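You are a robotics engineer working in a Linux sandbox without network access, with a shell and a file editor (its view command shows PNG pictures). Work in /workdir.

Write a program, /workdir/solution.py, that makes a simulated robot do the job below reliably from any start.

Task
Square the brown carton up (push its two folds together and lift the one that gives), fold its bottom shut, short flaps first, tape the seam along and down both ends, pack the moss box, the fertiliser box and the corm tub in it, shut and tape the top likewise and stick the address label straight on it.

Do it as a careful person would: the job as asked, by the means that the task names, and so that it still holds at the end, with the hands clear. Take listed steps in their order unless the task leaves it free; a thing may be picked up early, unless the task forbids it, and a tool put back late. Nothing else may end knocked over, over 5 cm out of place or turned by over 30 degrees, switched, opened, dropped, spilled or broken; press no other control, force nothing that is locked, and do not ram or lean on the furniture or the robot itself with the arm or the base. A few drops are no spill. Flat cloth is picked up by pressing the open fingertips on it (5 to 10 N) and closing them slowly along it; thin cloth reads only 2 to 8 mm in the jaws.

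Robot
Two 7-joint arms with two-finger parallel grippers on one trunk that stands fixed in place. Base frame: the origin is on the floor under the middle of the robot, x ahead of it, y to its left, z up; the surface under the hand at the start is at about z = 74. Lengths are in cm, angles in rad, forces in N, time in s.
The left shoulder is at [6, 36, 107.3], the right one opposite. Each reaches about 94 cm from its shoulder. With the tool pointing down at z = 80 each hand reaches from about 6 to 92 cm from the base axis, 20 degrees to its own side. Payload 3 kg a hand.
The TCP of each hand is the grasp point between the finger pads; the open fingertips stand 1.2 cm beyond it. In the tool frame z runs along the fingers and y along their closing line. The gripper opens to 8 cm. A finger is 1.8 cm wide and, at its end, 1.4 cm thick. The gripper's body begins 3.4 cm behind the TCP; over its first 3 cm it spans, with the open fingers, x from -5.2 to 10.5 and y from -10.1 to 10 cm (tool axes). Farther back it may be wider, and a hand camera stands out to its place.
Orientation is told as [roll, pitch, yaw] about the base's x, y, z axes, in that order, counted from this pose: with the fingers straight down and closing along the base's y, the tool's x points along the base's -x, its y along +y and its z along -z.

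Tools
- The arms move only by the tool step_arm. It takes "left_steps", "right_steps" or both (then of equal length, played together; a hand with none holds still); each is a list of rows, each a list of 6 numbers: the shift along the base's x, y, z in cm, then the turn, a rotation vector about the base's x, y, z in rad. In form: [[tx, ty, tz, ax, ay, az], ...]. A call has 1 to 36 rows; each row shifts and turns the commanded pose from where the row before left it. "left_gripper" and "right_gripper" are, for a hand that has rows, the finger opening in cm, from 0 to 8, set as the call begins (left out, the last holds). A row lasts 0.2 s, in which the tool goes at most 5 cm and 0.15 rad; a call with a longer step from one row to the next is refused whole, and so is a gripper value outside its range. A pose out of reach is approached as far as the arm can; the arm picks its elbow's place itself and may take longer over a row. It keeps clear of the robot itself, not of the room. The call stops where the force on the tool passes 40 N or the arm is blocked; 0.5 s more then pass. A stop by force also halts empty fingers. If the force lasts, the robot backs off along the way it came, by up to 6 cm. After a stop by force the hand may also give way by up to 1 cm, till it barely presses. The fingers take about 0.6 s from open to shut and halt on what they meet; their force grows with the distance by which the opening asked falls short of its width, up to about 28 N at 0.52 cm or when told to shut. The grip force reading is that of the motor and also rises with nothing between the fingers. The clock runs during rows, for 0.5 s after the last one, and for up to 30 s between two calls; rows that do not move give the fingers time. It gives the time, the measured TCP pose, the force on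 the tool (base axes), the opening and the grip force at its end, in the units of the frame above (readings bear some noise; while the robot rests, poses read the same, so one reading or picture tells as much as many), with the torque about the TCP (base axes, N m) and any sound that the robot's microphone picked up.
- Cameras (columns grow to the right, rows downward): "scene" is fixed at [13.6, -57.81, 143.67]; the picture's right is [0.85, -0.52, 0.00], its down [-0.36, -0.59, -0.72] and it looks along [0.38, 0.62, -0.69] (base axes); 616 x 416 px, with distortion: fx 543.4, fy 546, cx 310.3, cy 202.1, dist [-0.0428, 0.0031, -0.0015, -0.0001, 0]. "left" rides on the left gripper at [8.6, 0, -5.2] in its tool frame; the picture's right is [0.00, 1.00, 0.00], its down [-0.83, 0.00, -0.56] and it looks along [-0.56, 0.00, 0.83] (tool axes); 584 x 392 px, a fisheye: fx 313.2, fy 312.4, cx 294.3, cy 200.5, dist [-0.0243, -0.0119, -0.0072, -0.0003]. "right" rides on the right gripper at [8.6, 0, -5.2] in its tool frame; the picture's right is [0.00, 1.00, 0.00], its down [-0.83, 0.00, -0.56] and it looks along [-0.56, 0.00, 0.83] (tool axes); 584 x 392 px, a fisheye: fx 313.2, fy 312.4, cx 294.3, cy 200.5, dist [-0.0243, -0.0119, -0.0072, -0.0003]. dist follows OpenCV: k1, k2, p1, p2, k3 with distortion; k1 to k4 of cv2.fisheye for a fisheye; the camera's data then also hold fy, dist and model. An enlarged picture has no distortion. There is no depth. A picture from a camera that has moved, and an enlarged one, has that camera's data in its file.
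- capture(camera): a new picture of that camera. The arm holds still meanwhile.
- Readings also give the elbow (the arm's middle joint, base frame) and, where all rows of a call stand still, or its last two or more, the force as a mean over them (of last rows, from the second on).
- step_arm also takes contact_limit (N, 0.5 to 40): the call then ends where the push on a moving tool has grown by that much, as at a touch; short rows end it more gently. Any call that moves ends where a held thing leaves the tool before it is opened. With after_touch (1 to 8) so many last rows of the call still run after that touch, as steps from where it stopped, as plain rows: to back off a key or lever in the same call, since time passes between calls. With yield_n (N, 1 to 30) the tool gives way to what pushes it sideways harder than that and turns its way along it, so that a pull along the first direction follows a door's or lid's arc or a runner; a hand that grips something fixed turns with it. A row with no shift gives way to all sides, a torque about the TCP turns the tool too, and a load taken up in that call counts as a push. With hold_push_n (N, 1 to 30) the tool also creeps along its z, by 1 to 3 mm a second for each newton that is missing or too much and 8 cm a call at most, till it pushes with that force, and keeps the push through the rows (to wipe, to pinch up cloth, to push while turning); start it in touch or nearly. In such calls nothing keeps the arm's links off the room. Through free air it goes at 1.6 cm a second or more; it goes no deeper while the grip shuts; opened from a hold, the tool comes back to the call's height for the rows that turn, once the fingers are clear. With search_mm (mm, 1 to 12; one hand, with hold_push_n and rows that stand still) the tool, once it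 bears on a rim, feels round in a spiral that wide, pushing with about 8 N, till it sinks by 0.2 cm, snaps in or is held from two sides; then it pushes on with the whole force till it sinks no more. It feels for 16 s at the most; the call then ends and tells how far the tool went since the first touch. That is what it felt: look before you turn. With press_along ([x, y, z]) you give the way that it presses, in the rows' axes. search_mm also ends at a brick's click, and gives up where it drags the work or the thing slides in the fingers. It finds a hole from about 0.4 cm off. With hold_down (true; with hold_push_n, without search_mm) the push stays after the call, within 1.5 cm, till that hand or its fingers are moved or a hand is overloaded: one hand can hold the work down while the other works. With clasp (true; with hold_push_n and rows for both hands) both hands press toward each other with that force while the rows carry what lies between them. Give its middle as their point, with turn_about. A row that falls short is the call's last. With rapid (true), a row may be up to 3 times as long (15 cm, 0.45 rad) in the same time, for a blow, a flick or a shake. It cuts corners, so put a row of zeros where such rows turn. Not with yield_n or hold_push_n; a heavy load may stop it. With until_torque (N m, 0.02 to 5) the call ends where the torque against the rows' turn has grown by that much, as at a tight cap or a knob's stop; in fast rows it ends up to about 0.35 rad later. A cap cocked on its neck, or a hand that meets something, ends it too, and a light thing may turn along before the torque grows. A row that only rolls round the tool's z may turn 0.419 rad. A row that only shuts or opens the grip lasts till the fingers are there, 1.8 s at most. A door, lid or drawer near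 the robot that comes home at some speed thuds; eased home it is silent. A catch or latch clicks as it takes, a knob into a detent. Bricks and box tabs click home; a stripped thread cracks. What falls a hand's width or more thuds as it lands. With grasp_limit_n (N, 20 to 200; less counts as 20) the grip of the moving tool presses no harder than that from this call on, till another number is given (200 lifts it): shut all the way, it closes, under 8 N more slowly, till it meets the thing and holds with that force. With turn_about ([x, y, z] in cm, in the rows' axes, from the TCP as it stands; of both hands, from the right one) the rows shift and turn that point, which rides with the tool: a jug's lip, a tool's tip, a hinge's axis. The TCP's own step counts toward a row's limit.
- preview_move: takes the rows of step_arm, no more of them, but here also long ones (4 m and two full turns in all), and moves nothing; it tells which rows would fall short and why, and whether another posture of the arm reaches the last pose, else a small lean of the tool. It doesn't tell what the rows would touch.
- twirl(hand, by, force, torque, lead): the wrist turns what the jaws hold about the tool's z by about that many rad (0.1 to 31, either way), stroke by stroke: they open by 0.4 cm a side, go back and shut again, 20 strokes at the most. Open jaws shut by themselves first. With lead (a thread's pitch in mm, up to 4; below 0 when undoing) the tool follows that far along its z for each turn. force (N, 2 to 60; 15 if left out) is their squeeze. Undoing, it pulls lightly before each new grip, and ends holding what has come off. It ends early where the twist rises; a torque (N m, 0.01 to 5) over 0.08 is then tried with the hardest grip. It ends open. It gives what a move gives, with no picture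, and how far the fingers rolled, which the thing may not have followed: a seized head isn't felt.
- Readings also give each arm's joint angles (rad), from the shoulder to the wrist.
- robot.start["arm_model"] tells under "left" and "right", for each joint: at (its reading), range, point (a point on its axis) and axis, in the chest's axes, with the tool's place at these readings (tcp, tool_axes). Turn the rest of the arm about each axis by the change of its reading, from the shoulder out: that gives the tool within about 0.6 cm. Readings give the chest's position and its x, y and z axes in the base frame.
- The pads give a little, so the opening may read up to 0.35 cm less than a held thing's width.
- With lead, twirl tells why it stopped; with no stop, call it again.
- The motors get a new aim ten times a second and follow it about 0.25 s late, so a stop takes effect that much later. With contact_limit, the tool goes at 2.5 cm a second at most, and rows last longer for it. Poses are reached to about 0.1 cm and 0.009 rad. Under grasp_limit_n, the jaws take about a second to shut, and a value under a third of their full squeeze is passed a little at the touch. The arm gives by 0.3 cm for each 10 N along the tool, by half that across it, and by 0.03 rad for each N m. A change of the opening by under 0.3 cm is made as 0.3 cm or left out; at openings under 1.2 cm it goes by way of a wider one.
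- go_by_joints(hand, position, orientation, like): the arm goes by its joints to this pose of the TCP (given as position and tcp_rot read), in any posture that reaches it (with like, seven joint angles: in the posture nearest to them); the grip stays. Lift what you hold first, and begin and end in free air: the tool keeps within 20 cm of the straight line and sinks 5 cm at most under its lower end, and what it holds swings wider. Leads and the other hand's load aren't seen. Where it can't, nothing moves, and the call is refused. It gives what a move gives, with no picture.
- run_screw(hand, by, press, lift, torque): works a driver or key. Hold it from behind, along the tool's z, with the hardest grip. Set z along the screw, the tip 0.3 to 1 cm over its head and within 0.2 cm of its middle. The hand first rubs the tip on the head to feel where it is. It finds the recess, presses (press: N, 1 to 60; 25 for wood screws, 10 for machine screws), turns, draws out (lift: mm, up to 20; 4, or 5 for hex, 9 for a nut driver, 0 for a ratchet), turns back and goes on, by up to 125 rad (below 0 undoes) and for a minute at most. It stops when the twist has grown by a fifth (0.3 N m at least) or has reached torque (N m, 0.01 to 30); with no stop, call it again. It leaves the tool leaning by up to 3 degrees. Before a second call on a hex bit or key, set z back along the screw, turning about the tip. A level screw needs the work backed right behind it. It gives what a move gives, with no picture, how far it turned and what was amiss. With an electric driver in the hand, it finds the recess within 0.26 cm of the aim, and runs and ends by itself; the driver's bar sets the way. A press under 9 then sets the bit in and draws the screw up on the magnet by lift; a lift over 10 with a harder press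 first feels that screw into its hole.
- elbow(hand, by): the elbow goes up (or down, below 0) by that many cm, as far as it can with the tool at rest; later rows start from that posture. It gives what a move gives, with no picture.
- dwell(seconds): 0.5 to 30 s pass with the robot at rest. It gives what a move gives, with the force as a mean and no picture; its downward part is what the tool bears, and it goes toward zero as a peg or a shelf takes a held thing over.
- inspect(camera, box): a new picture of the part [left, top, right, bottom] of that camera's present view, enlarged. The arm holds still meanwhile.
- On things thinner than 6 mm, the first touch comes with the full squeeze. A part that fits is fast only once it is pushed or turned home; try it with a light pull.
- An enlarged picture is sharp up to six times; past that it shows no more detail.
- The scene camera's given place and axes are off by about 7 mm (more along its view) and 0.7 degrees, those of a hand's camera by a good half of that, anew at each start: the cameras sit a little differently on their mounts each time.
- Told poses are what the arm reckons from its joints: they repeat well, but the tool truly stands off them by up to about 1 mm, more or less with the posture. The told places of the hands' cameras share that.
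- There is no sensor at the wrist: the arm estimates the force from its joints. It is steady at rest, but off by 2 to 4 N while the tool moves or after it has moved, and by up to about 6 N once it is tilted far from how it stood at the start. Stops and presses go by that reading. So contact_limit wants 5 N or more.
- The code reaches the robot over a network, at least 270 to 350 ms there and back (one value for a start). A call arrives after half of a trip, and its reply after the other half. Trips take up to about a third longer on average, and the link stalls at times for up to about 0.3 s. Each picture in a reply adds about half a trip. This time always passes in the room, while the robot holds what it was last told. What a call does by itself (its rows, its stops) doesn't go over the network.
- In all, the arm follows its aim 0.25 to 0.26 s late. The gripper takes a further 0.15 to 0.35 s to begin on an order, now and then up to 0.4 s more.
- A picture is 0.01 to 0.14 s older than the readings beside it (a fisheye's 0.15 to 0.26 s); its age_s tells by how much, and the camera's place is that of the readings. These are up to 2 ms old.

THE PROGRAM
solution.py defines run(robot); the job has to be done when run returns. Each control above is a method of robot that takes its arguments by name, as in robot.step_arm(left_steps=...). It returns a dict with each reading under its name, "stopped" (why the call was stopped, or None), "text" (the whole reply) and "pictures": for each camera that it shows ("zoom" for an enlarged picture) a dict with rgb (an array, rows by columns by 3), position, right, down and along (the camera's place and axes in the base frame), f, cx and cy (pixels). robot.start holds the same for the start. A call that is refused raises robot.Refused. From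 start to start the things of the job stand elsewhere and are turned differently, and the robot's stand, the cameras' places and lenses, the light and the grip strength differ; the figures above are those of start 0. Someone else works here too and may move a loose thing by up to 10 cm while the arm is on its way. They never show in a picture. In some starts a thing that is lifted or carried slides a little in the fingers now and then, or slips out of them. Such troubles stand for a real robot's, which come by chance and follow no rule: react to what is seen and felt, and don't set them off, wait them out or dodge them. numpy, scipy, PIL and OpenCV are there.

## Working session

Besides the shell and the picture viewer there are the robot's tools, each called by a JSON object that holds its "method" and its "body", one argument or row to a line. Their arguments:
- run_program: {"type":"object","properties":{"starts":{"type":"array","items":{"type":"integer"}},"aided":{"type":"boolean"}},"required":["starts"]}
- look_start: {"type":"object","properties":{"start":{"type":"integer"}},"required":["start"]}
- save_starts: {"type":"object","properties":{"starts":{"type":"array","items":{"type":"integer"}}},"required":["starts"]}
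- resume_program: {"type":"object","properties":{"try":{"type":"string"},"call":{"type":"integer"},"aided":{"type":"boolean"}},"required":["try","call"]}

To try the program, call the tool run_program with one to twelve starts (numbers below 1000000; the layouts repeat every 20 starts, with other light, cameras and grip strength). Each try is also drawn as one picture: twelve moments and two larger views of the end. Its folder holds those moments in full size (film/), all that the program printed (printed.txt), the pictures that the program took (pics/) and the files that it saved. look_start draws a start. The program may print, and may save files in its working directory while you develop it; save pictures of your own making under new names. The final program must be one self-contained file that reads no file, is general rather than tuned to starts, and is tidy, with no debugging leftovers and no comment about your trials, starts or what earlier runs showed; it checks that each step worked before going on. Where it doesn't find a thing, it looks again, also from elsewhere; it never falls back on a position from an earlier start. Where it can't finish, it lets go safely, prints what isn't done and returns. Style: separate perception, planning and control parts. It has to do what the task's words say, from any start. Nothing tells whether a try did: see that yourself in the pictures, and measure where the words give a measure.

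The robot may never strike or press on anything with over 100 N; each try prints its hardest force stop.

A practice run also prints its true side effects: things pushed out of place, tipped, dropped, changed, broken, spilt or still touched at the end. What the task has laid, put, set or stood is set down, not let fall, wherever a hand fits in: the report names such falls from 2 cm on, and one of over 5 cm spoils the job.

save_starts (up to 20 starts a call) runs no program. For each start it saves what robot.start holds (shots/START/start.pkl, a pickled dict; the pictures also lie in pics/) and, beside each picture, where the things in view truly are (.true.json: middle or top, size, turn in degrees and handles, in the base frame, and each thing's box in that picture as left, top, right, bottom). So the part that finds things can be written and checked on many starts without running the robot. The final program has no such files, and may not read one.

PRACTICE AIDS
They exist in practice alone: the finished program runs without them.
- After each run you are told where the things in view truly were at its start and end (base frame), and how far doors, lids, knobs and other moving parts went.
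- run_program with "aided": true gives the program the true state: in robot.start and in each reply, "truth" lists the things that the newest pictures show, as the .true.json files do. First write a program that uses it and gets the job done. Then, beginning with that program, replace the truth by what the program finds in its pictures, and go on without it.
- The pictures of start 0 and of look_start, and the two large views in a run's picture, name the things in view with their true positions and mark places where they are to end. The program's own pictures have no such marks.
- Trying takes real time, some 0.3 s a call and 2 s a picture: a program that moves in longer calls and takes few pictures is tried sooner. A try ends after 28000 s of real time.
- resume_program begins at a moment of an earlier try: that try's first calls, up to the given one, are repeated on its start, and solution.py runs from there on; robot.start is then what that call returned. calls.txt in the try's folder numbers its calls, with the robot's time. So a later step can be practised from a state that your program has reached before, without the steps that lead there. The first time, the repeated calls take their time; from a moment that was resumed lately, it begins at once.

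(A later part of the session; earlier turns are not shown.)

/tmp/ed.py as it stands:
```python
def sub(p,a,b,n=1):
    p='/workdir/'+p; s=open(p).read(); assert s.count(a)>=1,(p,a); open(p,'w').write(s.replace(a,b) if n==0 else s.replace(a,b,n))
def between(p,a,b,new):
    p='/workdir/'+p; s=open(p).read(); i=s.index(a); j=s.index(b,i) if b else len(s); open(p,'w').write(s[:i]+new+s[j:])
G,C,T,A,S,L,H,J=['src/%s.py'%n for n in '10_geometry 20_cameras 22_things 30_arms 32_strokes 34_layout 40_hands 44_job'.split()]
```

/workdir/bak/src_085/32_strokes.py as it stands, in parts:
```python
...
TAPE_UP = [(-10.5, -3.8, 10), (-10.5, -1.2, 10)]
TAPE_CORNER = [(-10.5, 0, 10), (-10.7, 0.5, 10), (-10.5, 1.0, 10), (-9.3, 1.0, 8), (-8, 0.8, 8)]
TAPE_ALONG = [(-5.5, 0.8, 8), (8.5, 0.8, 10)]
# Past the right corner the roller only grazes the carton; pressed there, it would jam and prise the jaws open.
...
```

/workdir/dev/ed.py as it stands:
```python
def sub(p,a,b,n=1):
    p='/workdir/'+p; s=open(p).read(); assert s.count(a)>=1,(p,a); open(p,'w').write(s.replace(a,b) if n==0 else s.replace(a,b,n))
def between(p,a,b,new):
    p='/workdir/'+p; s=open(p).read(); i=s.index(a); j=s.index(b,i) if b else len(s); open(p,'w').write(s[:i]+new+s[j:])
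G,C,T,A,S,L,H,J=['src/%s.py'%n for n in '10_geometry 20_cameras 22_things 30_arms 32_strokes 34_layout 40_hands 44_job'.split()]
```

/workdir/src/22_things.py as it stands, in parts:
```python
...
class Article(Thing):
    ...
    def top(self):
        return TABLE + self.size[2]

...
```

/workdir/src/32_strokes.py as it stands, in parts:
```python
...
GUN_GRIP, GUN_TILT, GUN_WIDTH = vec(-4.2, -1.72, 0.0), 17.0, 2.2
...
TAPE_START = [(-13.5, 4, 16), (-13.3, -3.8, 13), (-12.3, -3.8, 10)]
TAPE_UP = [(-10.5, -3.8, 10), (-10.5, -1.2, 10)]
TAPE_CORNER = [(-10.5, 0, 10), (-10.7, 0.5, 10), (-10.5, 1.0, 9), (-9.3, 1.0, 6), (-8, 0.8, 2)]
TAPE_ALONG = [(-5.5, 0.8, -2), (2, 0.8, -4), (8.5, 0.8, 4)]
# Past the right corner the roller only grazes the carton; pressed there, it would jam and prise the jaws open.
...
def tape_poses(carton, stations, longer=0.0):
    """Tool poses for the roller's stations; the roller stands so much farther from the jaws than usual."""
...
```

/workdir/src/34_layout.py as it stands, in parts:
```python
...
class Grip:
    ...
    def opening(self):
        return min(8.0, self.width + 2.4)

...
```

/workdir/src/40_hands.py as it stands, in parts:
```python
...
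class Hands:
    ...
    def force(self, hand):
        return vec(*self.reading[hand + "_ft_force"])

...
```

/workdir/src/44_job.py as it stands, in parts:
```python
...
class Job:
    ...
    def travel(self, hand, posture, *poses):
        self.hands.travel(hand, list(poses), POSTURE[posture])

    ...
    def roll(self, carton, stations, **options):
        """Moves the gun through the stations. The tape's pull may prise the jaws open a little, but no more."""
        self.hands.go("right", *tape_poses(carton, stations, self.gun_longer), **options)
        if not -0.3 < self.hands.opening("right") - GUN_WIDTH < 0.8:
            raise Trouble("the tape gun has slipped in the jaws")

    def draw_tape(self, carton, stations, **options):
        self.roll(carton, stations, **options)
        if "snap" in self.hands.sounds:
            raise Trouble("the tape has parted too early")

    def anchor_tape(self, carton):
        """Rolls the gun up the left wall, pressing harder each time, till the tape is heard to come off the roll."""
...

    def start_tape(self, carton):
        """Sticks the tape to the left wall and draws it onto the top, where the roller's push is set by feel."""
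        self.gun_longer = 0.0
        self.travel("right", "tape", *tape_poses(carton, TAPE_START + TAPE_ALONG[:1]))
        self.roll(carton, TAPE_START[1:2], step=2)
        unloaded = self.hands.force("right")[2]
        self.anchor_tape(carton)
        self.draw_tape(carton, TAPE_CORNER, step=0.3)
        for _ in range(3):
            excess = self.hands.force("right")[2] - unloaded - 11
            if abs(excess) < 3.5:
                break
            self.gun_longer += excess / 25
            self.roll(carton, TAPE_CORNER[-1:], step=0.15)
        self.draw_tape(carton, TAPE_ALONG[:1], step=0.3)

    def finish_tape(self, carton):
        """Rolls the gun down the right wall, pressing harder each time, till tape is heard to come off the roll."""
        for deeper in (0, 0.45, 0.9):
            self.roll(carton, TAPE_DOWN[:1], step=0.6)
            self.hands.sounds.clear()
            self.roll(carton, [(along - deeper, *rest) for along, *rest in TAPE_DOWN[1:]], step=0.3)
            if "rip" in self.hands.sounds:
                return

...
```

{"method": "resume_program", "body": {
  "try": "085_start133",
  "call": 176,
  "aided": true
}}

```text
start 133: the program ran to its end; ended at 625 s after 93 calls; force stops 2, the hardest at 46 N; side effects: none; picture: runs/087_start133/film.png
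truly, at the start (base frame, cm): brown carton middle [63.2, -15.1, 74.2], turned -114.0 degrees; moss box middle [45.6, 11.8, 76.0], turned 103.0 degrees; brown carton inside top [59.6, -13.5, 80.8], turned -114.0 degrees; fertiliser box middle [54.6, 5.8, 75.5], turned 86.0 degrees; corm tub middle [46.7, -4.7, 76.6], turned -19.0 degrees; address label middle [67.5, 7.2, 81.5], turned -84.0 degrees; brown carton back wall middle [57.8, -26.9, 75.0], turned to 178.0 degrees (shut 90.0, open 0.0); brown carton right wall middle [56.3, -30.1, 74.4], turned to 2.0 degrees (shut 90.0, open 0.0); brown carton back top flap middle [65.0, -30.2, 75.0], turned to 0.0 degrees (shut 90.0, open 0.0); brown carton right top flap middle [63.2, -33.2, 74.4], turned to -0.0 degrees (shut 90.0, open 0.0); brown carton back bottom flap middle [50.6, -23.7, 75.0], turned to 0.0 degrees (shut 90.0, open 0.0); brown carton right bottom flap middle [49.5, -27.0, 74.4], turned to -0.0 degrees (shut 90.0, open 0.0); green tape gun middle [58.1, -51.9, 76.9], turned 14.0 degrees; brown carton front top flap middle [70.3, -18.4, 74.2], turned to 0.0 degrees (shut 90.0, open 0.0); brown carton front bottom flap middle [56.0, -11.8, 74.2], turned to 0.0 degrees (shut 90.0, open 0.0); brown carton left wall middle [64.6, -11.9, 74.8], turned to 2.0 degrees (shut 90.0, open 0.0)
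truly, at the end (base frame, cm): brown carton middle [39.1, -41.7, 85.1], turned -94.0 degrees; moss box middle [45.6, 11.8, 76.0], turned 103.0 degrees; brown carton inside top [45.8, -42.2, 89.1], turned -94.0 degrees; fertiliser box middle [54.6, 5.8, 75.5], turned 86.0 degrees; corm tub middle [59.3, 13.1, 76.6], turned 11.0 degrees; address label middle [67.5, 7.2, 81.5], turned -84.0 degrees; brown carton right bottom flap middle [45.3, -49.1, 89.3], turned to 89.6 degrees (shut 90.0, open 0.0); brown carton back bottom flap middle [49.1, -42.7, 89.7], turned to 90.0 degrees (shut 90.0, open 0.0); brown carton right wall middle [45.0, -52.5, 85.1], turned to 88.7 degrees (shut 90.0, open 0.0); brown carton back wall middle [52.4, -42.9, 85.1], turned to 91.3 degrees (shut 90.0, open 0.0); brown carton front bottom flap middle [42.4, -41.9, 89.7], turned to 89.8 degrees (shut 90.0, open 0.0); square post middle [66.7, -69.5, 83.2], turned -90.0 degrees; brown carton left bottom flap middle [46.2, -35.4, 89.3], turned to 89.6 degrees (shut 90.0, open 0.0); green tape gun middle [60.2, -56.6, 76.9], turned 30.0 degrees; brown carton right top flap middle [45.0, -52.4, 77.6], turned to 0.1 degrees (shut 90.0, open 0.0); square post middle [73.3, -69.5, 83.2], turned -90.0 degrees
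truly, parts that move: brown carton back wall turns from 90 (shut) to 0 (open) degrees: 178 at the start, 45 to 178 on the way, 91.3 at the end; brown carton right wall turns from 90 (shut) to 0 (open) degrees: 2 at the start, 2 to 135 on the way, 88.7 at the end; brown carton back top flap turns from 90 (shut) to 0 (open) degrees: 0 at the start, -21.6 to 3.3 on the way, -7.1 at the end; brown carton right top flap turns from 90 (shut) to 0 (open) degrees: -0 at the start, -0 to 0.1 on the way, 0.1 at the end; brown carton back bottom flap turns from 90 (shut) to 0 (open) degrees: 0 at the start, -0.1 to 90.4 on the way, 90 at the end; brown carton right bottom flap turns from 90 (shut) to 0 (open) degrees: -0 at the start, -0 to 134.6 on the way, 89.6 at the end; brown carton front top flap turns from 90 (shut) to 0 (open) degrees: 0 at the start, 0 to 16.1 on the way, 6.7 at the end; brown carton front bottom flap turns from 90 (shut) to 0 (open) degrees: 0 at the start, -0.6 to 90.4 on the way, 89.8 at the end
```

```bash
cd /workdir && cut -c1-175 runs/087_start133/log.txt | grep -v "capt\|FIT.*Gun" | head -90
```

```text
STEP 6 tape the bottom call 176 t=395
  #177 go_b take_gun:442 R(51.3 -56.0 97.7) F(3 1 1) o5.02 q(1.5 -0.0 -1.9 2.3 -0.2 0.9 -1.0) M(0.05 0.33 -0.25)
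  #179 go_b travel:28 R(56.3 -49.5 92.0) F(0 1 -0) o5.02 q(0.6 0.2 -0.8 2.4 0.2 0.6 -1.0) M(-0.06 -0.06 -0.08)
  #180 go_b travel:28 R(54.2 -54.7 85.9) F(1 -0 -1) o5.02 q(-0.3 0.2 0.0 2.5 0.7 0.3 -1.2) M(-0.01 -0.01 -0.17)
  #182 step take_gun:453 R(54.2 -54.6 80.0) F(-0 0 1) o4.52 M(-0.16 0.03 -0.45)
  #183 step take_gun:454 R(54.2 -54.7 76.8) F(1 -0 0) o4.52 M(0.03 -0.06 -0.01)
  #184 step take_gun:456 R(54.2 -54.6 76.8) F(0 1 0) o2.20 M(0.04 -0.16 0.04)
  #185 step take_gun:462 R(54.2 -54.6 79.8) F(1 0 -5) o2.20 M(-0.16 0.19 -0.42)
  #186 step take_gun:463 R(54.1 -54.7 85.8) F(-1 -0 -6) o2.20 M(-0.06 0.03 -0.26)
  #187 go_b travel:28 R(54.2 -54.6 106.9) F(0 0 -4) o2.20 q(-0.1 -0.2 -0.3 2.4 0.2 0.7 -0.8) M(-0.39 0.19 -0.28)
  #188 go_b travel:28 L(57.4 2.9 102.7) F(-0 1 0) o5.02 q(0.9 0.4 -0.4 1.7 0.2 1.4 1.1) M(-0.14 0.12 0.22)
  #189 go_b travel:28 L(49.8 -25.5 100.2) F(-1 3 2) o5.02 q(1.7 1.3 -1.2 0.9 0.3 1.5 1.6) M(-0.14 -0.10 0.02)
  #190 step hold_shut:434 L(49.9 -25.5 96.4) F(-1 4 3) o8.00 M(-0.36 -0.11 -0.05)
  #191 step hold_shut:435 L(49.9 -25.6 92.4) F(1 3 8) o8.00 M(-0.19 -0.18 0.05)
  #192 step hold_shut:436 L(49.8 -25.7 91.2) F(-0 3 16) o8.00 M(-0.21 -0.25 -0.04)
  #193 go_b travel:28 R(58.4 -43.3 107.4) F(0 1 -4) o2.20 q(-0.0 -0.1 -0.2 2.2 0.3 1.0 -0.5) M(-0.10 0.36 -0.33)
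  #194 go_b travel:28 R(59.3 -30.1 108.5) F(1 0 -4) o2.20 q(0.1 0.0 -0.1 2.0 0.4 1.3 -0.3) M(0.02 0.26 -0.09)
  #195 go_b travel:28 R(56.7 -16.9 110.9) F(1 0 -3) o2.20 q(0.0 0.1 0.2 1.8 0.5 1.5 -0.1) M(-0.11 0.27 0.04)
  #196 go_b travel:28 R(50.9 -5.8 114.8) F(2 2 -4) o2.20 q(0.1 0.2 0.3 1.6 0.6 1.8 0.1) M(-0.25 0.33 -0.04)
  #197 go_b travel:28 R(48.6 -8.7 112.5) F(0 2 -3) o2.20 q(0.0 0.7 0.5 1.2 0.4 2.4 0.4) M(-0.04 0.16 0.02)
  #198 step start_tape:503 R(48.5 -7.9 104.6) F(1 2 -3) o2.20 M(0.00 0.05 0.12)
  #199 step anchor_tape:490 R(48.5 -7.9 104.7) F(1 1 -3) o2.20 M(0.05 -0.07 0.06)
  #200 step anchor_tape:492 R(48.7 -9.7 107.3) F(0 6 -3) o2.23 M(0.74 0.11 -0.29) rip
  #201 step draw_tape:482 R(48.7 -9.4 109.4) F(0 7 4) o2.41 M(0.92 0.28 -0.06) rip
  #202 step start_tape:512 R(48.6 -9.5 109.4) F(0 7 6) o2.41 M(0.97 0.48 -0.02)
  #203 step draw_tape:482 R(48.7 -10.6 108.8) F(0 6 1) o2.78 M(0.85 0.26 -0.14) rip
  #204 step end_tape:527 L(49.8 -25.5 93.5) F(-1 4 -0) o8.00 M(-0.03 -0.29 -0.40)
  #205 step end_tape:528 L(40.9 -16.7 95.4) F(-1 3 0) o8.00 M(-0.05 -0.37 -0.10)
  #206 step draw_tape:482 R(50.2 -26.6 109.1) F(2 2 -3) o2.20 M(0.08 0.26 -0.02)
  #207 step end_tape:530 L(44.5 -16.4 93.4) F(-1 4 2) o8.00 M(-0.19 -0.14 -0.15)
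  #208 step end_tape:531 L(44.5 -16.4 90.5) F(0 3 1) o8.00 M(-0.17 -0.04 0.00)
  #209 step draw_tape:482 R(51.3 -37.0 108.0) F(0 0 -4) o2.20 M(-0.09 0.15 -0.07)
  #210 step draw_tape:482 R(51.9 -44.7 103.1) F(1 2 -2) o2.20 M(-0.16 0.00 0.15)
  #211 step finish_tape:518 R(52.1 -46.0 100.2) F(-1 3 4) o2.20 M(0.86 0.17 -0.05)
  #212 step finish_tape:520 R(52.3 -46.5 99.0) F(0 3 7) o2.23 M(0.31 -0.20 0.01) STOP stopped in row 12 (right hand): the force on the tool passed its limit
PRINT Trouble while trying to tape the bottom: a move was stopped: stopped in row 12 (right hand): the force on the tool passed its limit at 46 N (the readings are from after 
  #213 step get_clear:641 R(54.6 -46.9 100.3) F(-0 1 -2) o2.20 M(-0.10 -0.12 -0.27)
  #214 step get_clear:641 R(56.9 -47.2 105.7) F(0 2 -3) o2.20 M(-0.09 0.13 -0.17)
  #215 go_b travel:28 R(58.2 -50.2 106.3) F(2 1 -2) o2.20 q(-0.2 1.0 -0.0 0.6 -0.0 2.7 -1.3) M(-0.12 0.02 0.01) snap
  #216 go_b travel:28 R(59.5 -53.0 107.5) F(1 1 -3) o2.20 q(-0.3 0.9 -0.0 0.8 0.0 2.5 -1.3) M(-0.26 0.28 -0.05)
  #217 go_b travel:28 R(62.6 -51.5 89.7) F(1 1 -3) o2.20 q(-0.3 0.4 -0.1 2.0 0.4 0.8 -1.1) M(-0.43 0.20 -0.26) STOP stopped (right hand): the force on the tool passed its limi
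  #218 step get_clear:641 L(42.6 -17.0 93.1) F(0 4 -0) o8.00 M(-0.01 -0.22 -0.32)
  #219 step get_clear:641 L(40.4 -17.7 100.8) F(-0 5 -0) o8.00 M(-0.16 -0.27 -0.42)
  #220 step get_clear:641 L(40.4 -17.7 110.9) F(-1 3 0) o8.00 M(-0.16 -0.23 -0.35)
  #221 go_b travel:28 R(54.3 -54.7 86.5) F(6 2 12) o2.20 q(-0.3 0.2 -0.0 2.4 0.7 0.3 -1.2) M(0.24 0.94 -0.28)
  #222 step put_gun_back:468 R(54.1 -54.9 86.8) F(1 -1 7) o2.20 M(0.10 0.50 -0.15) STOP stopped in row 3 (right hand): the force on the tool changed by as muc
  #223 step put_gun_back:470 R(54.1 -55.0 86.8) F(0 -0 1) o4.49 M(0.11 0.08 -0.23)
  #224 step put_gun_back:473 R(54.2 -54.8 86.8) F(-3 -6 26) o4.49 M(1.16 0.78 -0.03)
  #225 go_b park:36 R(56.7 -51.5 98.9) F(1 1 -0) o4.49 q(0.9 0.1 -1.2 2.3 0.3 0.8 -0.6) M(0.04 0.11 -0.26)
  #226 go_b park:36 R(56.5 -57.3 107.7) F(2 1 -0) o4.49 q(1.2 -0.0 -1.6 2.1 0.0 1.1 -0.4) M(0.13 0.26 -0.32)
  #227 go_b views_round:52 L(58.5 1.5 102.4) F(-0 3 1) o8.00 q(1.7 0.6 -1.1 1.8 -0.1 1.0 0.4) M(-0.35 -0.18 -0.10)
  #228 go_b views_round:52 L(55.6 10.2 90.1) F(0 2 3) o8.00 q(0.9 0.5 -0.3 1.9 -0.2 1.1 -0.1) M(-0.05 -0.25 -0.03)
  #229 go_b views_round:52 L(49.6 -8.5 111.8) F(-0 2 2) o8.00 q(0.4 0.2 0.4 1.7 -0.1 1.3 -0.7) M(-0.07 0.09 -0.12)
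  MOVED green tape gun (58.1 -51.9 76.9) -> (60.2 -56.6 76.9)
  #231 go_b views_round:52 L(39.4 -14.4 111.8) F(1 2 1) o8.00 q(0.5 0.2 0.5 1.7 -0.1 1.3 0.5) M(0.00 0.11 0.12)
  #233 go_b park:36 L(38.0 12.7 112.0) F(-1 1 2) o8.00 q(0.3 -0.5 0.3 2.4 0.2 1.2 0.5) M(-0.02 -0.11 0.10)
  #234 go_b views_round:52 R(51.8 -31.8 111.8) F(2 -0 0) o4.49 q(0.1 -0.3 -0.0 2.3 -0.0 1.2 -1.6) M(0.05 0.00 -0.23)
  #236 go_b views_round:52 R(40.7 -27.9 111.8) F(2 1 0) o4.49 q(0.2 -0.6 0.1 2.5 0.0 1.3 -0.5) M(-0.05 0.28 -0.13)
  #238 go_b park:36 R(51.4 -38.5 106.3) F(-0 1 0) o4.49 q(0.8 -0.3 -0.9 2.3 0.0 1.2 -0.5) M(-0.29 0.00 -0.27)
  #239 go_b park:36 R(56.4 -57.3 107.8) F(1 0 0) o4.49 q(1.5 -0.0 -1.9 2.0 -0.0 1.1 -0.4) M(0.08 0.22 -0.16)
  FIT Carton  (45.8 -42.4 -93.2 2.5 90.0 90.0 90.0 90.0) v4 ERR 0.05 0.08 0.8 | z85.1 w89 T0,0,7,-7 B90,90,90,90
STEP 6 tape the bottom call 239 t=550
  TAPE down 6.5 0.0 off 9.0 9.0 ['the seam']
  #240 go_b take_gun:442 R(51.4 -56.1 97.7) F(2 0 1) o4.49 q(2.5 -0.0 -2.9 2.3 -0.2 0.9 -1.0) M(0.22 0.32 -0.20)
PRINT Trouble while trying to tape the bottom: no way found for the right arm.
  #242 step get_clear:641 R(51.6 -55.9 101.2) F(1 1 -1) o4.49 M(-0.10 -0.01 -0.37)
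  #243 step get_clear:641 R(52.0 -55.6 110.2) F(2 1 0) o4.49 M(-0.13 0.24 -0.36)
  #244 go_b park:36 R(56.5 -57.3 107.7) F(1 -1 0) o4.49 q(1.4 -0.0 -1.8 2.0 0.0 1.1 -0.4) M(0.00 0.13 -0.17)
  #245 go_b park:36 L(38.0 -9.3 112.0) F(0 2 1) o8.00 q(0.3 -0.0 0.6 2.0 0.0 1.2 1.0) M(-0.17 0.03 0.05)
  #246 go_b views_round:52 R(46.2 -54.0 111.9) F(2 -1 -1) o4.49 q(-0.1 -0.4 -0.3 2.3 -0.2 1.2 -1.9) M(-0.01 0.23 -0.18)
  #248 go_b views_round:52 R(35.8 -48.6 111.8) F(2 -0 0) o4.49 q(-0.1 -0.8 -0.2 2.6 -0.2 1.3 -0.8) M(0.01 0.29 -0.29)
  #250 go_b park:36 R(47.0 -50.8 104.3) F(0 -0 0) o4.49 q(0.6 -0.4 -1.0 2.3 -0.1 1.2 -0.6) M(-0.04 0.14 -0.09)
  #251 go_b park:36 R(56.5 -57.3 107.8) F(1 0 -0) o4.49 q(1.3 -0.0 -1.7 2.0 -0.0 1.1 -0.4) M(0.04 0.26 -0.36)
  FIT Carton  (45.8 -42.1 -95.7 0.0 90.0 90.0 90.0 90.0) v2 ERR -0.20 0.06 -1.7 | z85.1 w89 T?,0,7,-7 B90,90,90,90
STEP 6 tape the bottom call 251 t=578
  TAPE down 0.0 0.0 off 9.0 9.0 ['the right end', 'the seam']
  #252 go_b take_gun:442 R(54.9 -62.5 97.7) F(3 0 -2) o4.49 q(-0.2 0.1 -0.2 2.1 -0.2 0.9 -1.4) M(-0.08 0.22 -0.17)
PRINT Trouble while trying to tape the bottom: no way found for the right arm.
  #254 step get_clear:641 R(55.1 -62.1 101.2) F(2 0 -1) o4.49 M(-0.18 0.26 -0.27)
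  #255 step get_clear:641 R(55.3 -61.8 110.2) F(1 0 -1) o4.49 M(-0.01 -0.02 -0.27)
  #256 go_b park:36 R(56.4 -57.3 107.8) F(1 -0 0) o4.49 q(-0.2 0.0 -0.2 2.0 0.0 1.1 -0.4) M(-0.02 -0.03 -0.09)
  #257 go_b views_round:52 R(45.7 -53.9 111.8) F(2 -0 0) o4.49 q(-0.0 -0.4 -0.3 2.3 -0.2 1.2 -1.8) M(0.20 0.06 -0.29)
  #259 go_b views_round:52 R(35.6 -47.8 111.8) F(2 0 -0) o4.49 q(-0.1 -0.8 -0.2 2.6 -0.2 1.3 -0.7) M(0.09 0.02 -0.32)
  #261 go_b park:36 R(46.9 -50.2 104.3) F(0 -0 0) o4.49 q(0.6 -0.4 -1.0 2.3 -0.1 1.2 -0.6) M(0.01 0.08 -0.04)
  #262 go_b park:36 R(56.5 -57.3 107.8) F(0 0 1) o4.49 q(1.5 0.0 -1.9 2.1 0.0 1.1 -0.4) M(-0.12 0.05 -0.34)
  FIT Carton  (45.7 -42.2 -94.4 0.2 90.0 90.0 90.0 90.0) v2 ERR -0.13 -0.02 -0.4 | z85.1 w89 T?,0,7,-7 B90,90,90,90
STEP 6 tape the bottom call 262 t=605
  TAPE down 0.0 0.0 off 9.0 9.0 ['the right end', 'the seam']
  #263 go_b take_gun:442 R(54.9 -62.5 97.6) F(2 1 1) o4.49 q(-0.2 0.1 -0.3 2.1 -0.2 0.9 -1.4) M(-0.15 0.20 -0.14)
PRINT Trouble while trying to tape the bottom: no way found for the right arm.
```

```bash
cd /workdir && grep -E "STEP (6|15)|PRINT|TAPE|anchor_tape|start_tape|end_tape|finish_tape|FIT Carton" runs/085_start133/log.txt | sed -n '/STEP 6/,$p' | cut -c1-120 | grep -v "go_b" | head -90
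```

```text
STEP 6 tape the bottom call 176 t=395
  #196 step start_tape:496 R(48.5 -7.9 104.7) F(1 2 -3) o2.20
  #197 step anchor_tape:483 R(48.5 -7.9 104.8) F(1 1 -2) o2.20
  #198 step anchor_tape:485 R(48.7 -9.6 107.3) F(0 4 -4) o2.23
  #199 step anchor_tape:488 R(48.5 -7.9 107.3) F(1 1 -3) o2.20
  #200 step anchor_tape:483 R(48.5 -7.9 104.7) F(1 2 -2) o2.20
  #201 step anchor_tape:485 R(48.7 -9.9 107.3) F(2 4 -4) o2.26 rip, rip
  #202 step start_tape:499 R(48.9 -11.3 109.4) F(-0 6 0) o2.41 rip
  #203 step start_tape:505 R(48.9 -11.3 109.4) F(-0 5 5) o2.41
  #204 step start_tape:506 R(49.1 -13.8 109.2) F(-1 7 -1) o2.67
PRINT Trouble while trying to tape the bottom: the tape gun has slipped in the jaws.
  FIT Carton  (49.7 -20.2 -84.6 0.4 90.0 90.0 83.2 40.5) v4 ERR -0.03 -0.12 -0.4 | z85.1 w89 T?,0,7,0 B90,90,90,90
STEP 6 tape the bottom call 237 t=523
  #260 step start_tape:496 R(48.5 -7.8 104.7) F(1 1 -4) o2.20
  #261 step anchor_tape:483 R(48.5 -7.8 104.7) F(1 2 -4) o2.20
  #262 step anchor_tape:485 R(48.7 -9.6 107.3) F(1 5 -4) o2.23 rip
  #263 step start_tape:499 R(48.8 -11.3 109.4) F(1 6 2) o2.38 rip
  #264 step start_tape:505 R(48.8 -11.2 109.3) F(0 6 4) o2.38
  #265 step start_tape:506 R(49.0 -13.8 109.1) F(-0 7 -0) o2.67
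PRINT Trouble while trying to tape the bottom: the tape gun has slipped in the jaws.
  FIT Carton  (49.7 -20.2 -84.0 2.0 90.0 90.0 85.1 41.6) v4 ERR -0.09 -0.12 0.3 | z85.1 w89 T?,0,7,0 B90,90,90,90
STEP 6 tape the bottom call 298 t=650
  #319 step start_tape:496 R(48.5 -7.8 104.6) F(1 2 -3) o2.20
  #320 step anchor_tape:483 R(48.4 -7.8 104.6) F(2 2 -3) o2.20
  #321 step anchor_tape:485 R(48.6 -9.6 107.3) F(1 4 -5) o2.23 rip, rip
  #322 step start_tape:499 R(48.8 -11.4 109.6) F(0 5 7) o2.35 rip
  #323 step start_tape:506 R(49.1 -14.0 109.7) F(1 2 8) o2.44 rip
  #324 step end_tape:520 L(49.9 -25.4 93.3) F(-1 3 1) o8.00
  #325 step end_tape:521 L(40.8 -16.7 95.3) F(-0 2 1) o8.00 rip
  #326 step end_tape:522 R(50.6 -28.5 109.6) F(2 2 8) o2.20 rip, rip, rip, rip, rip
  #327 step end_tape:523 L(44.3 -16.4 93.3) F(-1 3 1) o8.00
  #328 step end_tape:524 L(44.3 -16.5 91.2) F(0 4 19) o8.00
  #329 step end_tape:525 R(51.7 -38.5 107.5) F(-0 0 -2) o2.20
  #330 step end_tape:525 R(52.4 -44.8 102.8) F(0 1 -3) o2.20
  #331 step finish_tape:511 R(52.5 -46.2 99.9) F(0 0 -3) o2.20
  #332 step finish_tape:513 R(52.6 -46.9 94.5) F(-1 -2 -3) o2.32 rip, rip
  #333 step end_tape:529 R(52.3 -44.5 98.3) F(-1 0 -3) o2.32
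  #334 step end_tape:529 R(52.1 -42.0 100.5) F(-0 0 -4) o2.32
  #335 step end_tape:529 R(51.9 -40.1 101.6) F(-1 -0 -4) o2.32
  #336 step end_tape:529 R(51.6 -38.6 102.4) F(1 1 -4) o2.32
  #337 step end_tape:529 R(51.6 -37.4 102.8) F(0 1 -3) o2.32
  #338 step end_tape:529 R(51.4 -36.3 103.3) F(0 -3 -0) o2.32
  #339 step end_tape:532 R(52.0 -41.7 113.7) F(1 -0 -2) o2.26 snap
  #340 step end_tape:533 L(42.8 -16.6 101.3) F(-0 2 -0) o8.00
  FIT Carton  (50.0 -20.1 -84.1 0.0 90.0 90.0 90.0 90.0) v4 ERR -0.02 -0.06 -0.5 | z85.1 w89 T?,0,6,-1 B90,90,90,90
  TAPE down 6.5 6.8 off -0.1 0.0 []
  FIT Carton  (47.1 -20.2 -91.3 -1.2 1.5 2.6 1.1 4.1) v4 ERR 0.03 -0.19 0.4 | z80.8 w89 T0,0,6,0 B90,90,90,90
  FIT Carton  (55.7 -20.4 -89.4 0.8 10.9 12.8 20.6 3.8) v4 ERR 0.18 3.14 0.6 | z78.7 w89 T0,0,6,0 B90,90,90,90
PRINT Trouble while trying to stand it upright: the carton does not stand.
  FIT Carton  (55.0 -20.3 -89.4 0.6 16.9 16.1 29.2 15.4) v4 ERR 0.08 2.48 0.6 | z78.7 w89 T0,0,6,0 B90,90,90,90
PRINT Trouble while trying to stand it upright: a move was stopped: stopped in row 3 (left hand): the force on the tool 
  FIT Carton  (53.9 -19.9 -94.1 0.0 0.0 1.5 0.0 8.6) v4 ERR -0.01 0.06 0.4 | z78.7 w89 T-1,0,6,0 B90,90,90,90
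  FIT Carton  (53.8 -19.8 -94.1 0.0 0.8 1.1 -54.4 -52.1) v4 ERR -0.02 -0.17 0.4 | z78.7 w89 T-1,0,-58,-56 B90,90,90,90
  FIT Carton  (53.6 -19.7 -94.8 0.0 60.0 60.0 -54.4 -50.6) v4 ERR -0.04 -0.13 -0.2 | z78.7 w89 T67,58,-58,-56 B90,90,90,
  FIT Carton  (53.9 -20.6 -94.8 0.0 90.0 90.0 53.2 49.9) v4 ERR -0.00 -0.16 0.4 | z78.7 w89 T87,87,48,49 B90,90,90,90
STEP 15 tape the top call 558 t=1280
  #577 step start_tape:496 R(54.8 -8.4 98.3) F(-0 0 -4) o2.20
  #578 step anchor_tape:483 R(54.9 -8.4 98.3) F(0 -0 -3) o2.20
  #579 step anchor_tape:485 R(54.8 -10.0 100.9) F(1 4 -4) o2.26 rip
  #580 step start_tape:499 R(54.6 -11.7 103.3) F(-0 6 9) o2.32 rip
  #581 step start_tape:506 R(54.5 -14.5 103.3) F(1 1 7) o2.20 rip
  #582 step end_tape:520 L(53.1 -25.8 86.9) F(0 4 0) o8.00
  #583 step end_tape:521 L(46.0 -15.6 88.9) F(-1 3 1) o8.00
  #584 step end_tape:522 R(53.3 -28.9 103.3) F(0 1 9) o2.20 rip, rip, rip, rip, rip
  #585 step end_tape:523 L(49.6 -15.9 86.9) F(-2 3 1) o8.00
  #586 step end_tape:524 L(49.6 -16.0 84.8) F(-0 4 18) o8.00
  #587 step end_tape:525 R(52.5 -39.0 101.1) F(1 -0 -2) o2.20
  #588 step end_tape:525 R(52.0 -45.3 96.5) F(-0 0 -4) o2.20
  #589 step finish_tape:511 R(51.9 -46.7 93.6) F(0 -0 -2) o2.20
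  #590 step finish_tape:513 R(51.8 -47.5 88.1) F(-1 -4 -2) o2.32 rip, rip, snap, rip
  #591 step end_tape:529 R(52.0 -45.0 92.0) F(1 -0 -3) o2.32
  #592 step end_tape:529 R(52.2 -42.4 94.1) F(0 0 -4) o2.32
  #593 step end_tape:529 R(52.4 -40.5 95.2) F(0 0 -3) o2.32
  #594 step end_tape:529 R(52.4 -39.0 96.0) F(1 0 -4) o2.32
  #595 step end_tape:529 R(52.5 -37.9 96.5) F(0 -2 -3) o2.29
  #596 step end_tape:529 R(52.6 -36.8 96.9) F(1 -6 2) o2.29
  #597 step end_tape:532 R(52.0 -42.2 107.3) F(0 0 -4) o2.26 snap
  #598 step end_tape:533 L(48.0 -15.8 94.9) F(1 3 0) o8.00
  FIT Carton  (53.9 -20.7 -94.8 0.0 90.0 90.0 90.0 90.0) v4 ERR 0.03 -0.19 0.4 | z78.7 w89 T90,90,90,90 B90,90,90,90
  TAPE down 7.5 8.0 off 0.1 0.0 []
  FIT Carton  (54.0 -20.7 -94.4 0.0 90.0 90.0 90.0 90.0) v4 ERR 0.07 -0.13 0.7 | z78.7 w89 T90,90,90,90 B90,90,90,90
PRINT The job is done.
```

```bash
cd /workdir && cat > /tmp/p.py <<'E'
exec(open('/workdir/dev/ed.py').read())
sub(S,'''TAPE_CORNER = [(-10.5, 0, 10), (-10.7, 0.5, 10), (-10.5, 1.0, 9), (-9.3, 1.0, 6), (-8, 0.8, 2)]
TAPE_ALONG = [(-5.5, 0.8, -2), (2, 0.8, -4), (8.5, 0.8, 4)]''','''TAPE_CORNER = [(-10.5, 0, 10), (-10.7, 0.5, 10), (-10.5, 1.0, 10), (-9.3, 1.0, 8), (-8, 0.8, 8)]
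TAPE_ALONG = [(-5.5, 0.8, 8), (8.5, 0.8, 10)]''')
sub(J,'GUN_WIDTH < 0.8:','GUN_WIDTH < 0.38:')
between(J,'    def start_tape','    def finish_tape','''    def round_corner(self, carton):
        """Rolls the gun onto the top. If the roller catches on the corner, the jaws give and the gun is raised."""
        self.draw_tape(carton, TAPE_CORNER, step=0.3)
        for _ in range(3):
            if self.hands.opening("right") > GUN_WIDTH + 0.1:
                self.gun_longer += 0.25
                self.roll(carton, TAPE_CORNER[-1:], step=0.15)

    def start_tape(self, carton):
        """Sticks the tape to the left wall and draws it onto the top, where the roller's push is set by feel."""
        self.gun_longer = 0.0
        self.travel("right", "tape", *tape_poses(carton, TAPE_START + TAPE_ALONG[:1]))
        self.roll(carton, TAPE_START[1:2], step=2)
        unloaded = self.hands.force("right")[2]
        self.anchor_tape(carton)
        self.round_corner(carton)
        for _ in range(4):
            excess = self.hands.force("right")[2] - unloaded - 11
            if abs(excess) < 3.5:
                break
            self.gun_longer += excess / 25
            self.roll(carton, TAPE_CORNER[-1:], step=0.15)
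        self.draw_tape(carton, TAPE_ALONG[:1], step=0.3)

''')
E
python3 /tmp/p.py; PEEK="M" STRICT=1 ./build 6 085_start133 6
```

```text
smoke ok
call 176
```

{"method": "resume_program", "body": {
  "try": "085_start133",
  "call": 176,
  "aided": true
}}

```text
start 133: the program ran to its end; ended at 564 s after 70 calls; force stops 0; side effects: none; picture: runs/088_start133/film.png
truly, at the start (base frame, cm): brown carton middle [63.2, -15.1, 74.2], turned -114.0 degrees; moss box middle [45.6, 11.8, 76.0], turned 103.0 degrees; brown carton inside top [59.6, -13.5, 80.8], turned -114.0 degrees; fertiliser box middle [54.6, 5.8, 75.5], turned 86.0 degrees; corm tub middle [46.7, -4.7, 76.6], turned -19.0 degrees; address label middle [67.5, 7.2, 81.5], turned -84.0 degrees; brown carton back wall middle [57.8, -26.9, 75.0], turned to 178.0 degrees (shut 90.0, open 0.0); brown carton right wall middle [56.3, -30.1, 74.4], turned to 2.0 degrees (shut 90.0, open 0.0); brown carton back top flap middle [65.0, -30.2, 75.0], turned to 0.0 degrees (shut 90.0, open 0.0); brown carton right top flap middle [63.2, -33.2, 74.4], turned to -0.0 degrees (shut 90.0, open 0.0); brown carton back bottom flap middle [50.6, -23.7, 75.0], turned to 0.0 degrees (shut 90.0, open 0.0); brown carton right bottom flap middle [49.5, -27.0, 74.4], turned to -0.0 degrees (shut 90.0, open 0.0); green tape gun middle [58.1, -51.9, 76.9], turned 14.0 degrees; brown carton front top flap middle [70.3, -18.4, 74.2], turned to 0.0 degrees (shut 90.0, open 0.0); brown carton front bottom flap middle [56.0, -11.8, 74.2], turned to 0.0 degrees (shut 90.0, open 0.0); brown carton left wall middle [64.6, -11.9, 74.8], turned to 2.0 degrees (shut 90.0, open 0.0)
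truly, at the end (base frame, cm): brown carton middle [43.3, -20.8, 85.1], turned -84.0 degrees; moss box middle [45.6, 11.8, 76.0], turned 103.0 degrees; brown carton inside top [49.9, -20.1, 89.1], turned -84.0 degrees; fertiliser box middle [54.6, 5.8, 75.5], turned 86.0 degrees; corm tub middle [59.3, 13.1, 76.6], turned 11.0 degrees; address label middle [67.5, 7.2, 81.5], turned -84.0 degrees; square post middle [66.7, -69.5, 83.2], turned -90.0 degrees; green tape gun middle [58.5, -51.8, 76.9], turned 14.0 degrees; square post middle [73.3, -69.5, 83.2], turned -90.0 degrees; seedling pot middle [58.0, -69.5, 78.0], turned -170.0 degrees; seedling pot middle [49.5, -69.5, 78.0], turned 170.0 degrees; brown carton right wall middle [51.0, -30.3, 85.1], turned to 89.0 degrees (shut 90.0, open 0.0); brown carton right bottom flap middle [50.7, -27.0, 89.3], turned to 90.0 degrees (shut 90.0, open 0.0); brown carton left bottom flap middle [49.2, -13.4, 89.3], turned to 90.0 degrees (shut 90.0, open 0.0); brown carton left wall middle [48.9, -10.1, 85.1], turned to 89.0 degrees (shut 90.0, open 0.0); post holder middle [70.0, -69.5, 75.4], turned -90.0 degrees
truly, parts that move: brown carton back wall turns from 90 (shut) to 0 (open) degrees: 178 at the start, 90.9 to 178 on the way, 91 at the end; brown carton right wall turns from 90 (shut) to 0 (open) degrees: 2 at the start, 2 to 89.1 on the way, 89 at the end; brown carton back top flap turns from 90 (shut) to 0 (open) degrees: 0 at the start, -0.9 to 1.2 on the way, -0.7 at the end; brown carton right top flap turns from 90 (shut) to 0 (open) degrees: -0 at the start, -0 to -0 on the way, 0 at the end; brown carton back bottom flap turns from 90 (shut) to 0 (open) degrees: 0 at the start, 0 to 90.4 on the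 way, 90.1 at the end; brown carton right bottom flap turns from 90 (shut) to 0 (open) degrees: -0 at the start, -0 to 90 on the way, 90 at the end; brown carton front top flap turns from 90 (shut) to 0 (open) degrees: 0 at the start, 0 to 10.9 on the way, 6.2 at the end; brown carton front bottom flap turns from 90 (shut) to 0 (open) degrees: 0 at the start, 0 to 90.4 on the way, 90.4 at the end
```

```bash
cd /workdir && cut -c1-125 runs/088_start133/log.txt | grep -v "capt\|FIT.*Gun\|go_b" | tail -n +9| head -40
```

```text
  #192 step hold_shut:436 L(49.8 -25.6 91.2) F(-1 3 16) o8.00 M(-0.06 -0.17 -0.07)
  #198 step start_tape:511 R(48.5 -8.0 104.7) F(2 1 -2) o2.20 M(-0.01 0.08 0.02)
  #199 step anchor_tape:490 R(48.5 -8.0 104.7) F(2 1 -4) o2.20 M(0.17 0.10 -0.16)
  #200 step anchor_tape:492 R(48.7 -9.7 107.4) F(0 4 -4) o2.23 M(0.77 0.14 -0.34) rip
  #201 step draw_tape:482 R(48.8 -11.4 109.7) F(0 6 6) o2.35 M(0.85 0.27 -0.11) rip
  #202 step round_corner:505 R(48.9 -11.5 109.8) F(1 5 3) o2.35 M(0.76 0.30 -0.16)
  #203 step round_corner:505 R(48.8 -11.7 109.9) F(1 2 1) o2.35 M(0.36 0.35 -0.21)
  #204 step round_corner:505 R(48.9 -11.8 110.0) F(1 0 -4) o2.20 M(0.18 0.10 -0.34) rip
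  #205 step start_tape:520 R(48.8 -11.7 110.0) F(0 0 7) o2.20 M(-0.05 0.10 -0.16)
  #206 step draw_tape:482 R(49.1 -14.1 110.0) F(1 5 12) o2.20 M(0.24 0.16 0.15) rip
  #207 step end_tape:535 L(49.8 -25.5 93.4) F(-1 3 -0) o8.00 M(-0.13 -0.20 -0.32)
  #208 step end_tape:536 L(40.8 -16.6 95.3) F(-0 2 0) o8.00 M(0.06 -0.30 -0.09)
  #209 step draw_tape:482 R(50.7 -28.7 110.0) F(2 3 13) o2.20 M(0.22 0.11 -0.10) rip, rip, rip, rip
  #210 step end_tape:538 L(44.4 -16.4 93.3) F(-1 4 1) o8.00 M(-0.24 -0.16 -0.14)
  #211 step end_tape:539 L(44.4 -16.4 91.2) F(-2 3 16) o8.00 M(0.01 -0.23 -0.16)
  #212 step draw_tape:482 R(51.6 -38.6 107.9) F(1 2 -3) o2.20 M(-0.01 0.05 -0.07) rip
  #213 step draw_tape:482 R(52.2 -45.0 103.1) F(0 2 -1) o2.20 M(0.04 -0.12 -0.02)
  #214 step finish_tape:526 R(52.3 -46.5 100.0) F(1 -0 -3) o2.20 M(-0.15 0.01 -0.06)
  #215 step finish_tape:528 R(52.4 -47.3 94.5) F(-0 -4 -3) o2.35 M(-0.52 0.04 -0.05) rip, rip
  #216 step end_tape:544 R(52.2 -44.9 98.5) F(1 1 -3) o2.35 M(0.05 0.02 -0.22)
  #217 step end_tape:544 R(52.0 -42.3 100.5) F(1 1 -3) o2.35 M(-0.04 -0.10 -0.23)
  #218 step end_tape:544 R(51.8 -40.4 101.7) F(1 1 -3) o2.35 M(-0.10 -0.22 -0.31)
  #219 step end_tape:544 R(51.6 -38.9 102.5) F(1 1 -2) o2.35 M(-0.19 -0.33 -0.20)
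  #220 step end_tape:544 R(51.5 -37.6 103.0) F(2 1 -3) o2.32 M(-0.09 0.00 -0.10)
  #221 step end_tape:544 R(51.4 -36.5 103.5) F(2 -3 2) o2.32 M(-0.16 -0.02 -0.20)
  #222 step end_tape:547 R(52.0 -42.0 113.9) F(2 1 -4) o2.26 M(0.06 0.12 -0.18) snap
  #223 step end_tape:548 L(42.8 -16.6 101.3) F(0 3 1) o8.00 M(-0.04 -0.16 -0.28)
  #230 step put_gun_back:468 R(54.2 -54.7 78.0) F(1 1 -5) o2.20 M(-0.31 0.38 -0.30)
  #231 step put_gun_back:469 R(54.2 -54.6 77.0) F(-0 0 -1) o2.20 M(0.03 -0.34 -0.31)
  #232 step put_gun_back:470 R(54.2 -54.6 76.8) F(0 0 0) o4.49 M(0.04 -0.08 -0.32)
  #233 step put_gun_back:473 R(54.2 -54.6 85.8) F(0 1 -1) o4.49 M(-0.08 -0.02 -0.46)
  FIT Carton  (49.8 -20.2 -83.8 0.9 90.0 90.0 90.0 90.0) v4 ERR 0.02 -0.15 0.4 | z85.1 w89 T?,0,6,-1 B90,90,90,90
  TAPE down 4.8 6.5 off 0.1 0.0 []
END (limit)
```

```bash
cd /workdir && ./build && (time ./fk 2 5 8 11 12 15 16 17 18 19) 2>&1 | tail -30 | cut -c1-200
```

```text
smoke ok
Traceback (most recent call last):
  File "/workdir/dev/fake.py", line 92, in <module>
    WORLDS={s:world_of(s) for s in ss}; find_mounts=lambda s:None; table_tints=lambda s:None
              ~~~~~~~~^^^
  File "/workdir/dev/fake.py", line 6, in world_of
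    if not os.path.exists(f): pickle.dump(find_world(sviews(s)[0]),open(f,'wb'))
                                                     ~~~~~~^^^
  File "<string>", line 14, in sviews
  File "<string>", line 5, in survey
FileNotFoundError: [Errno 2] No such file or directory: '/workdir/runs/059_start5/survey.pkl'

real	0m0.425s
user	0m0.363s
sys	0m0.056s
```

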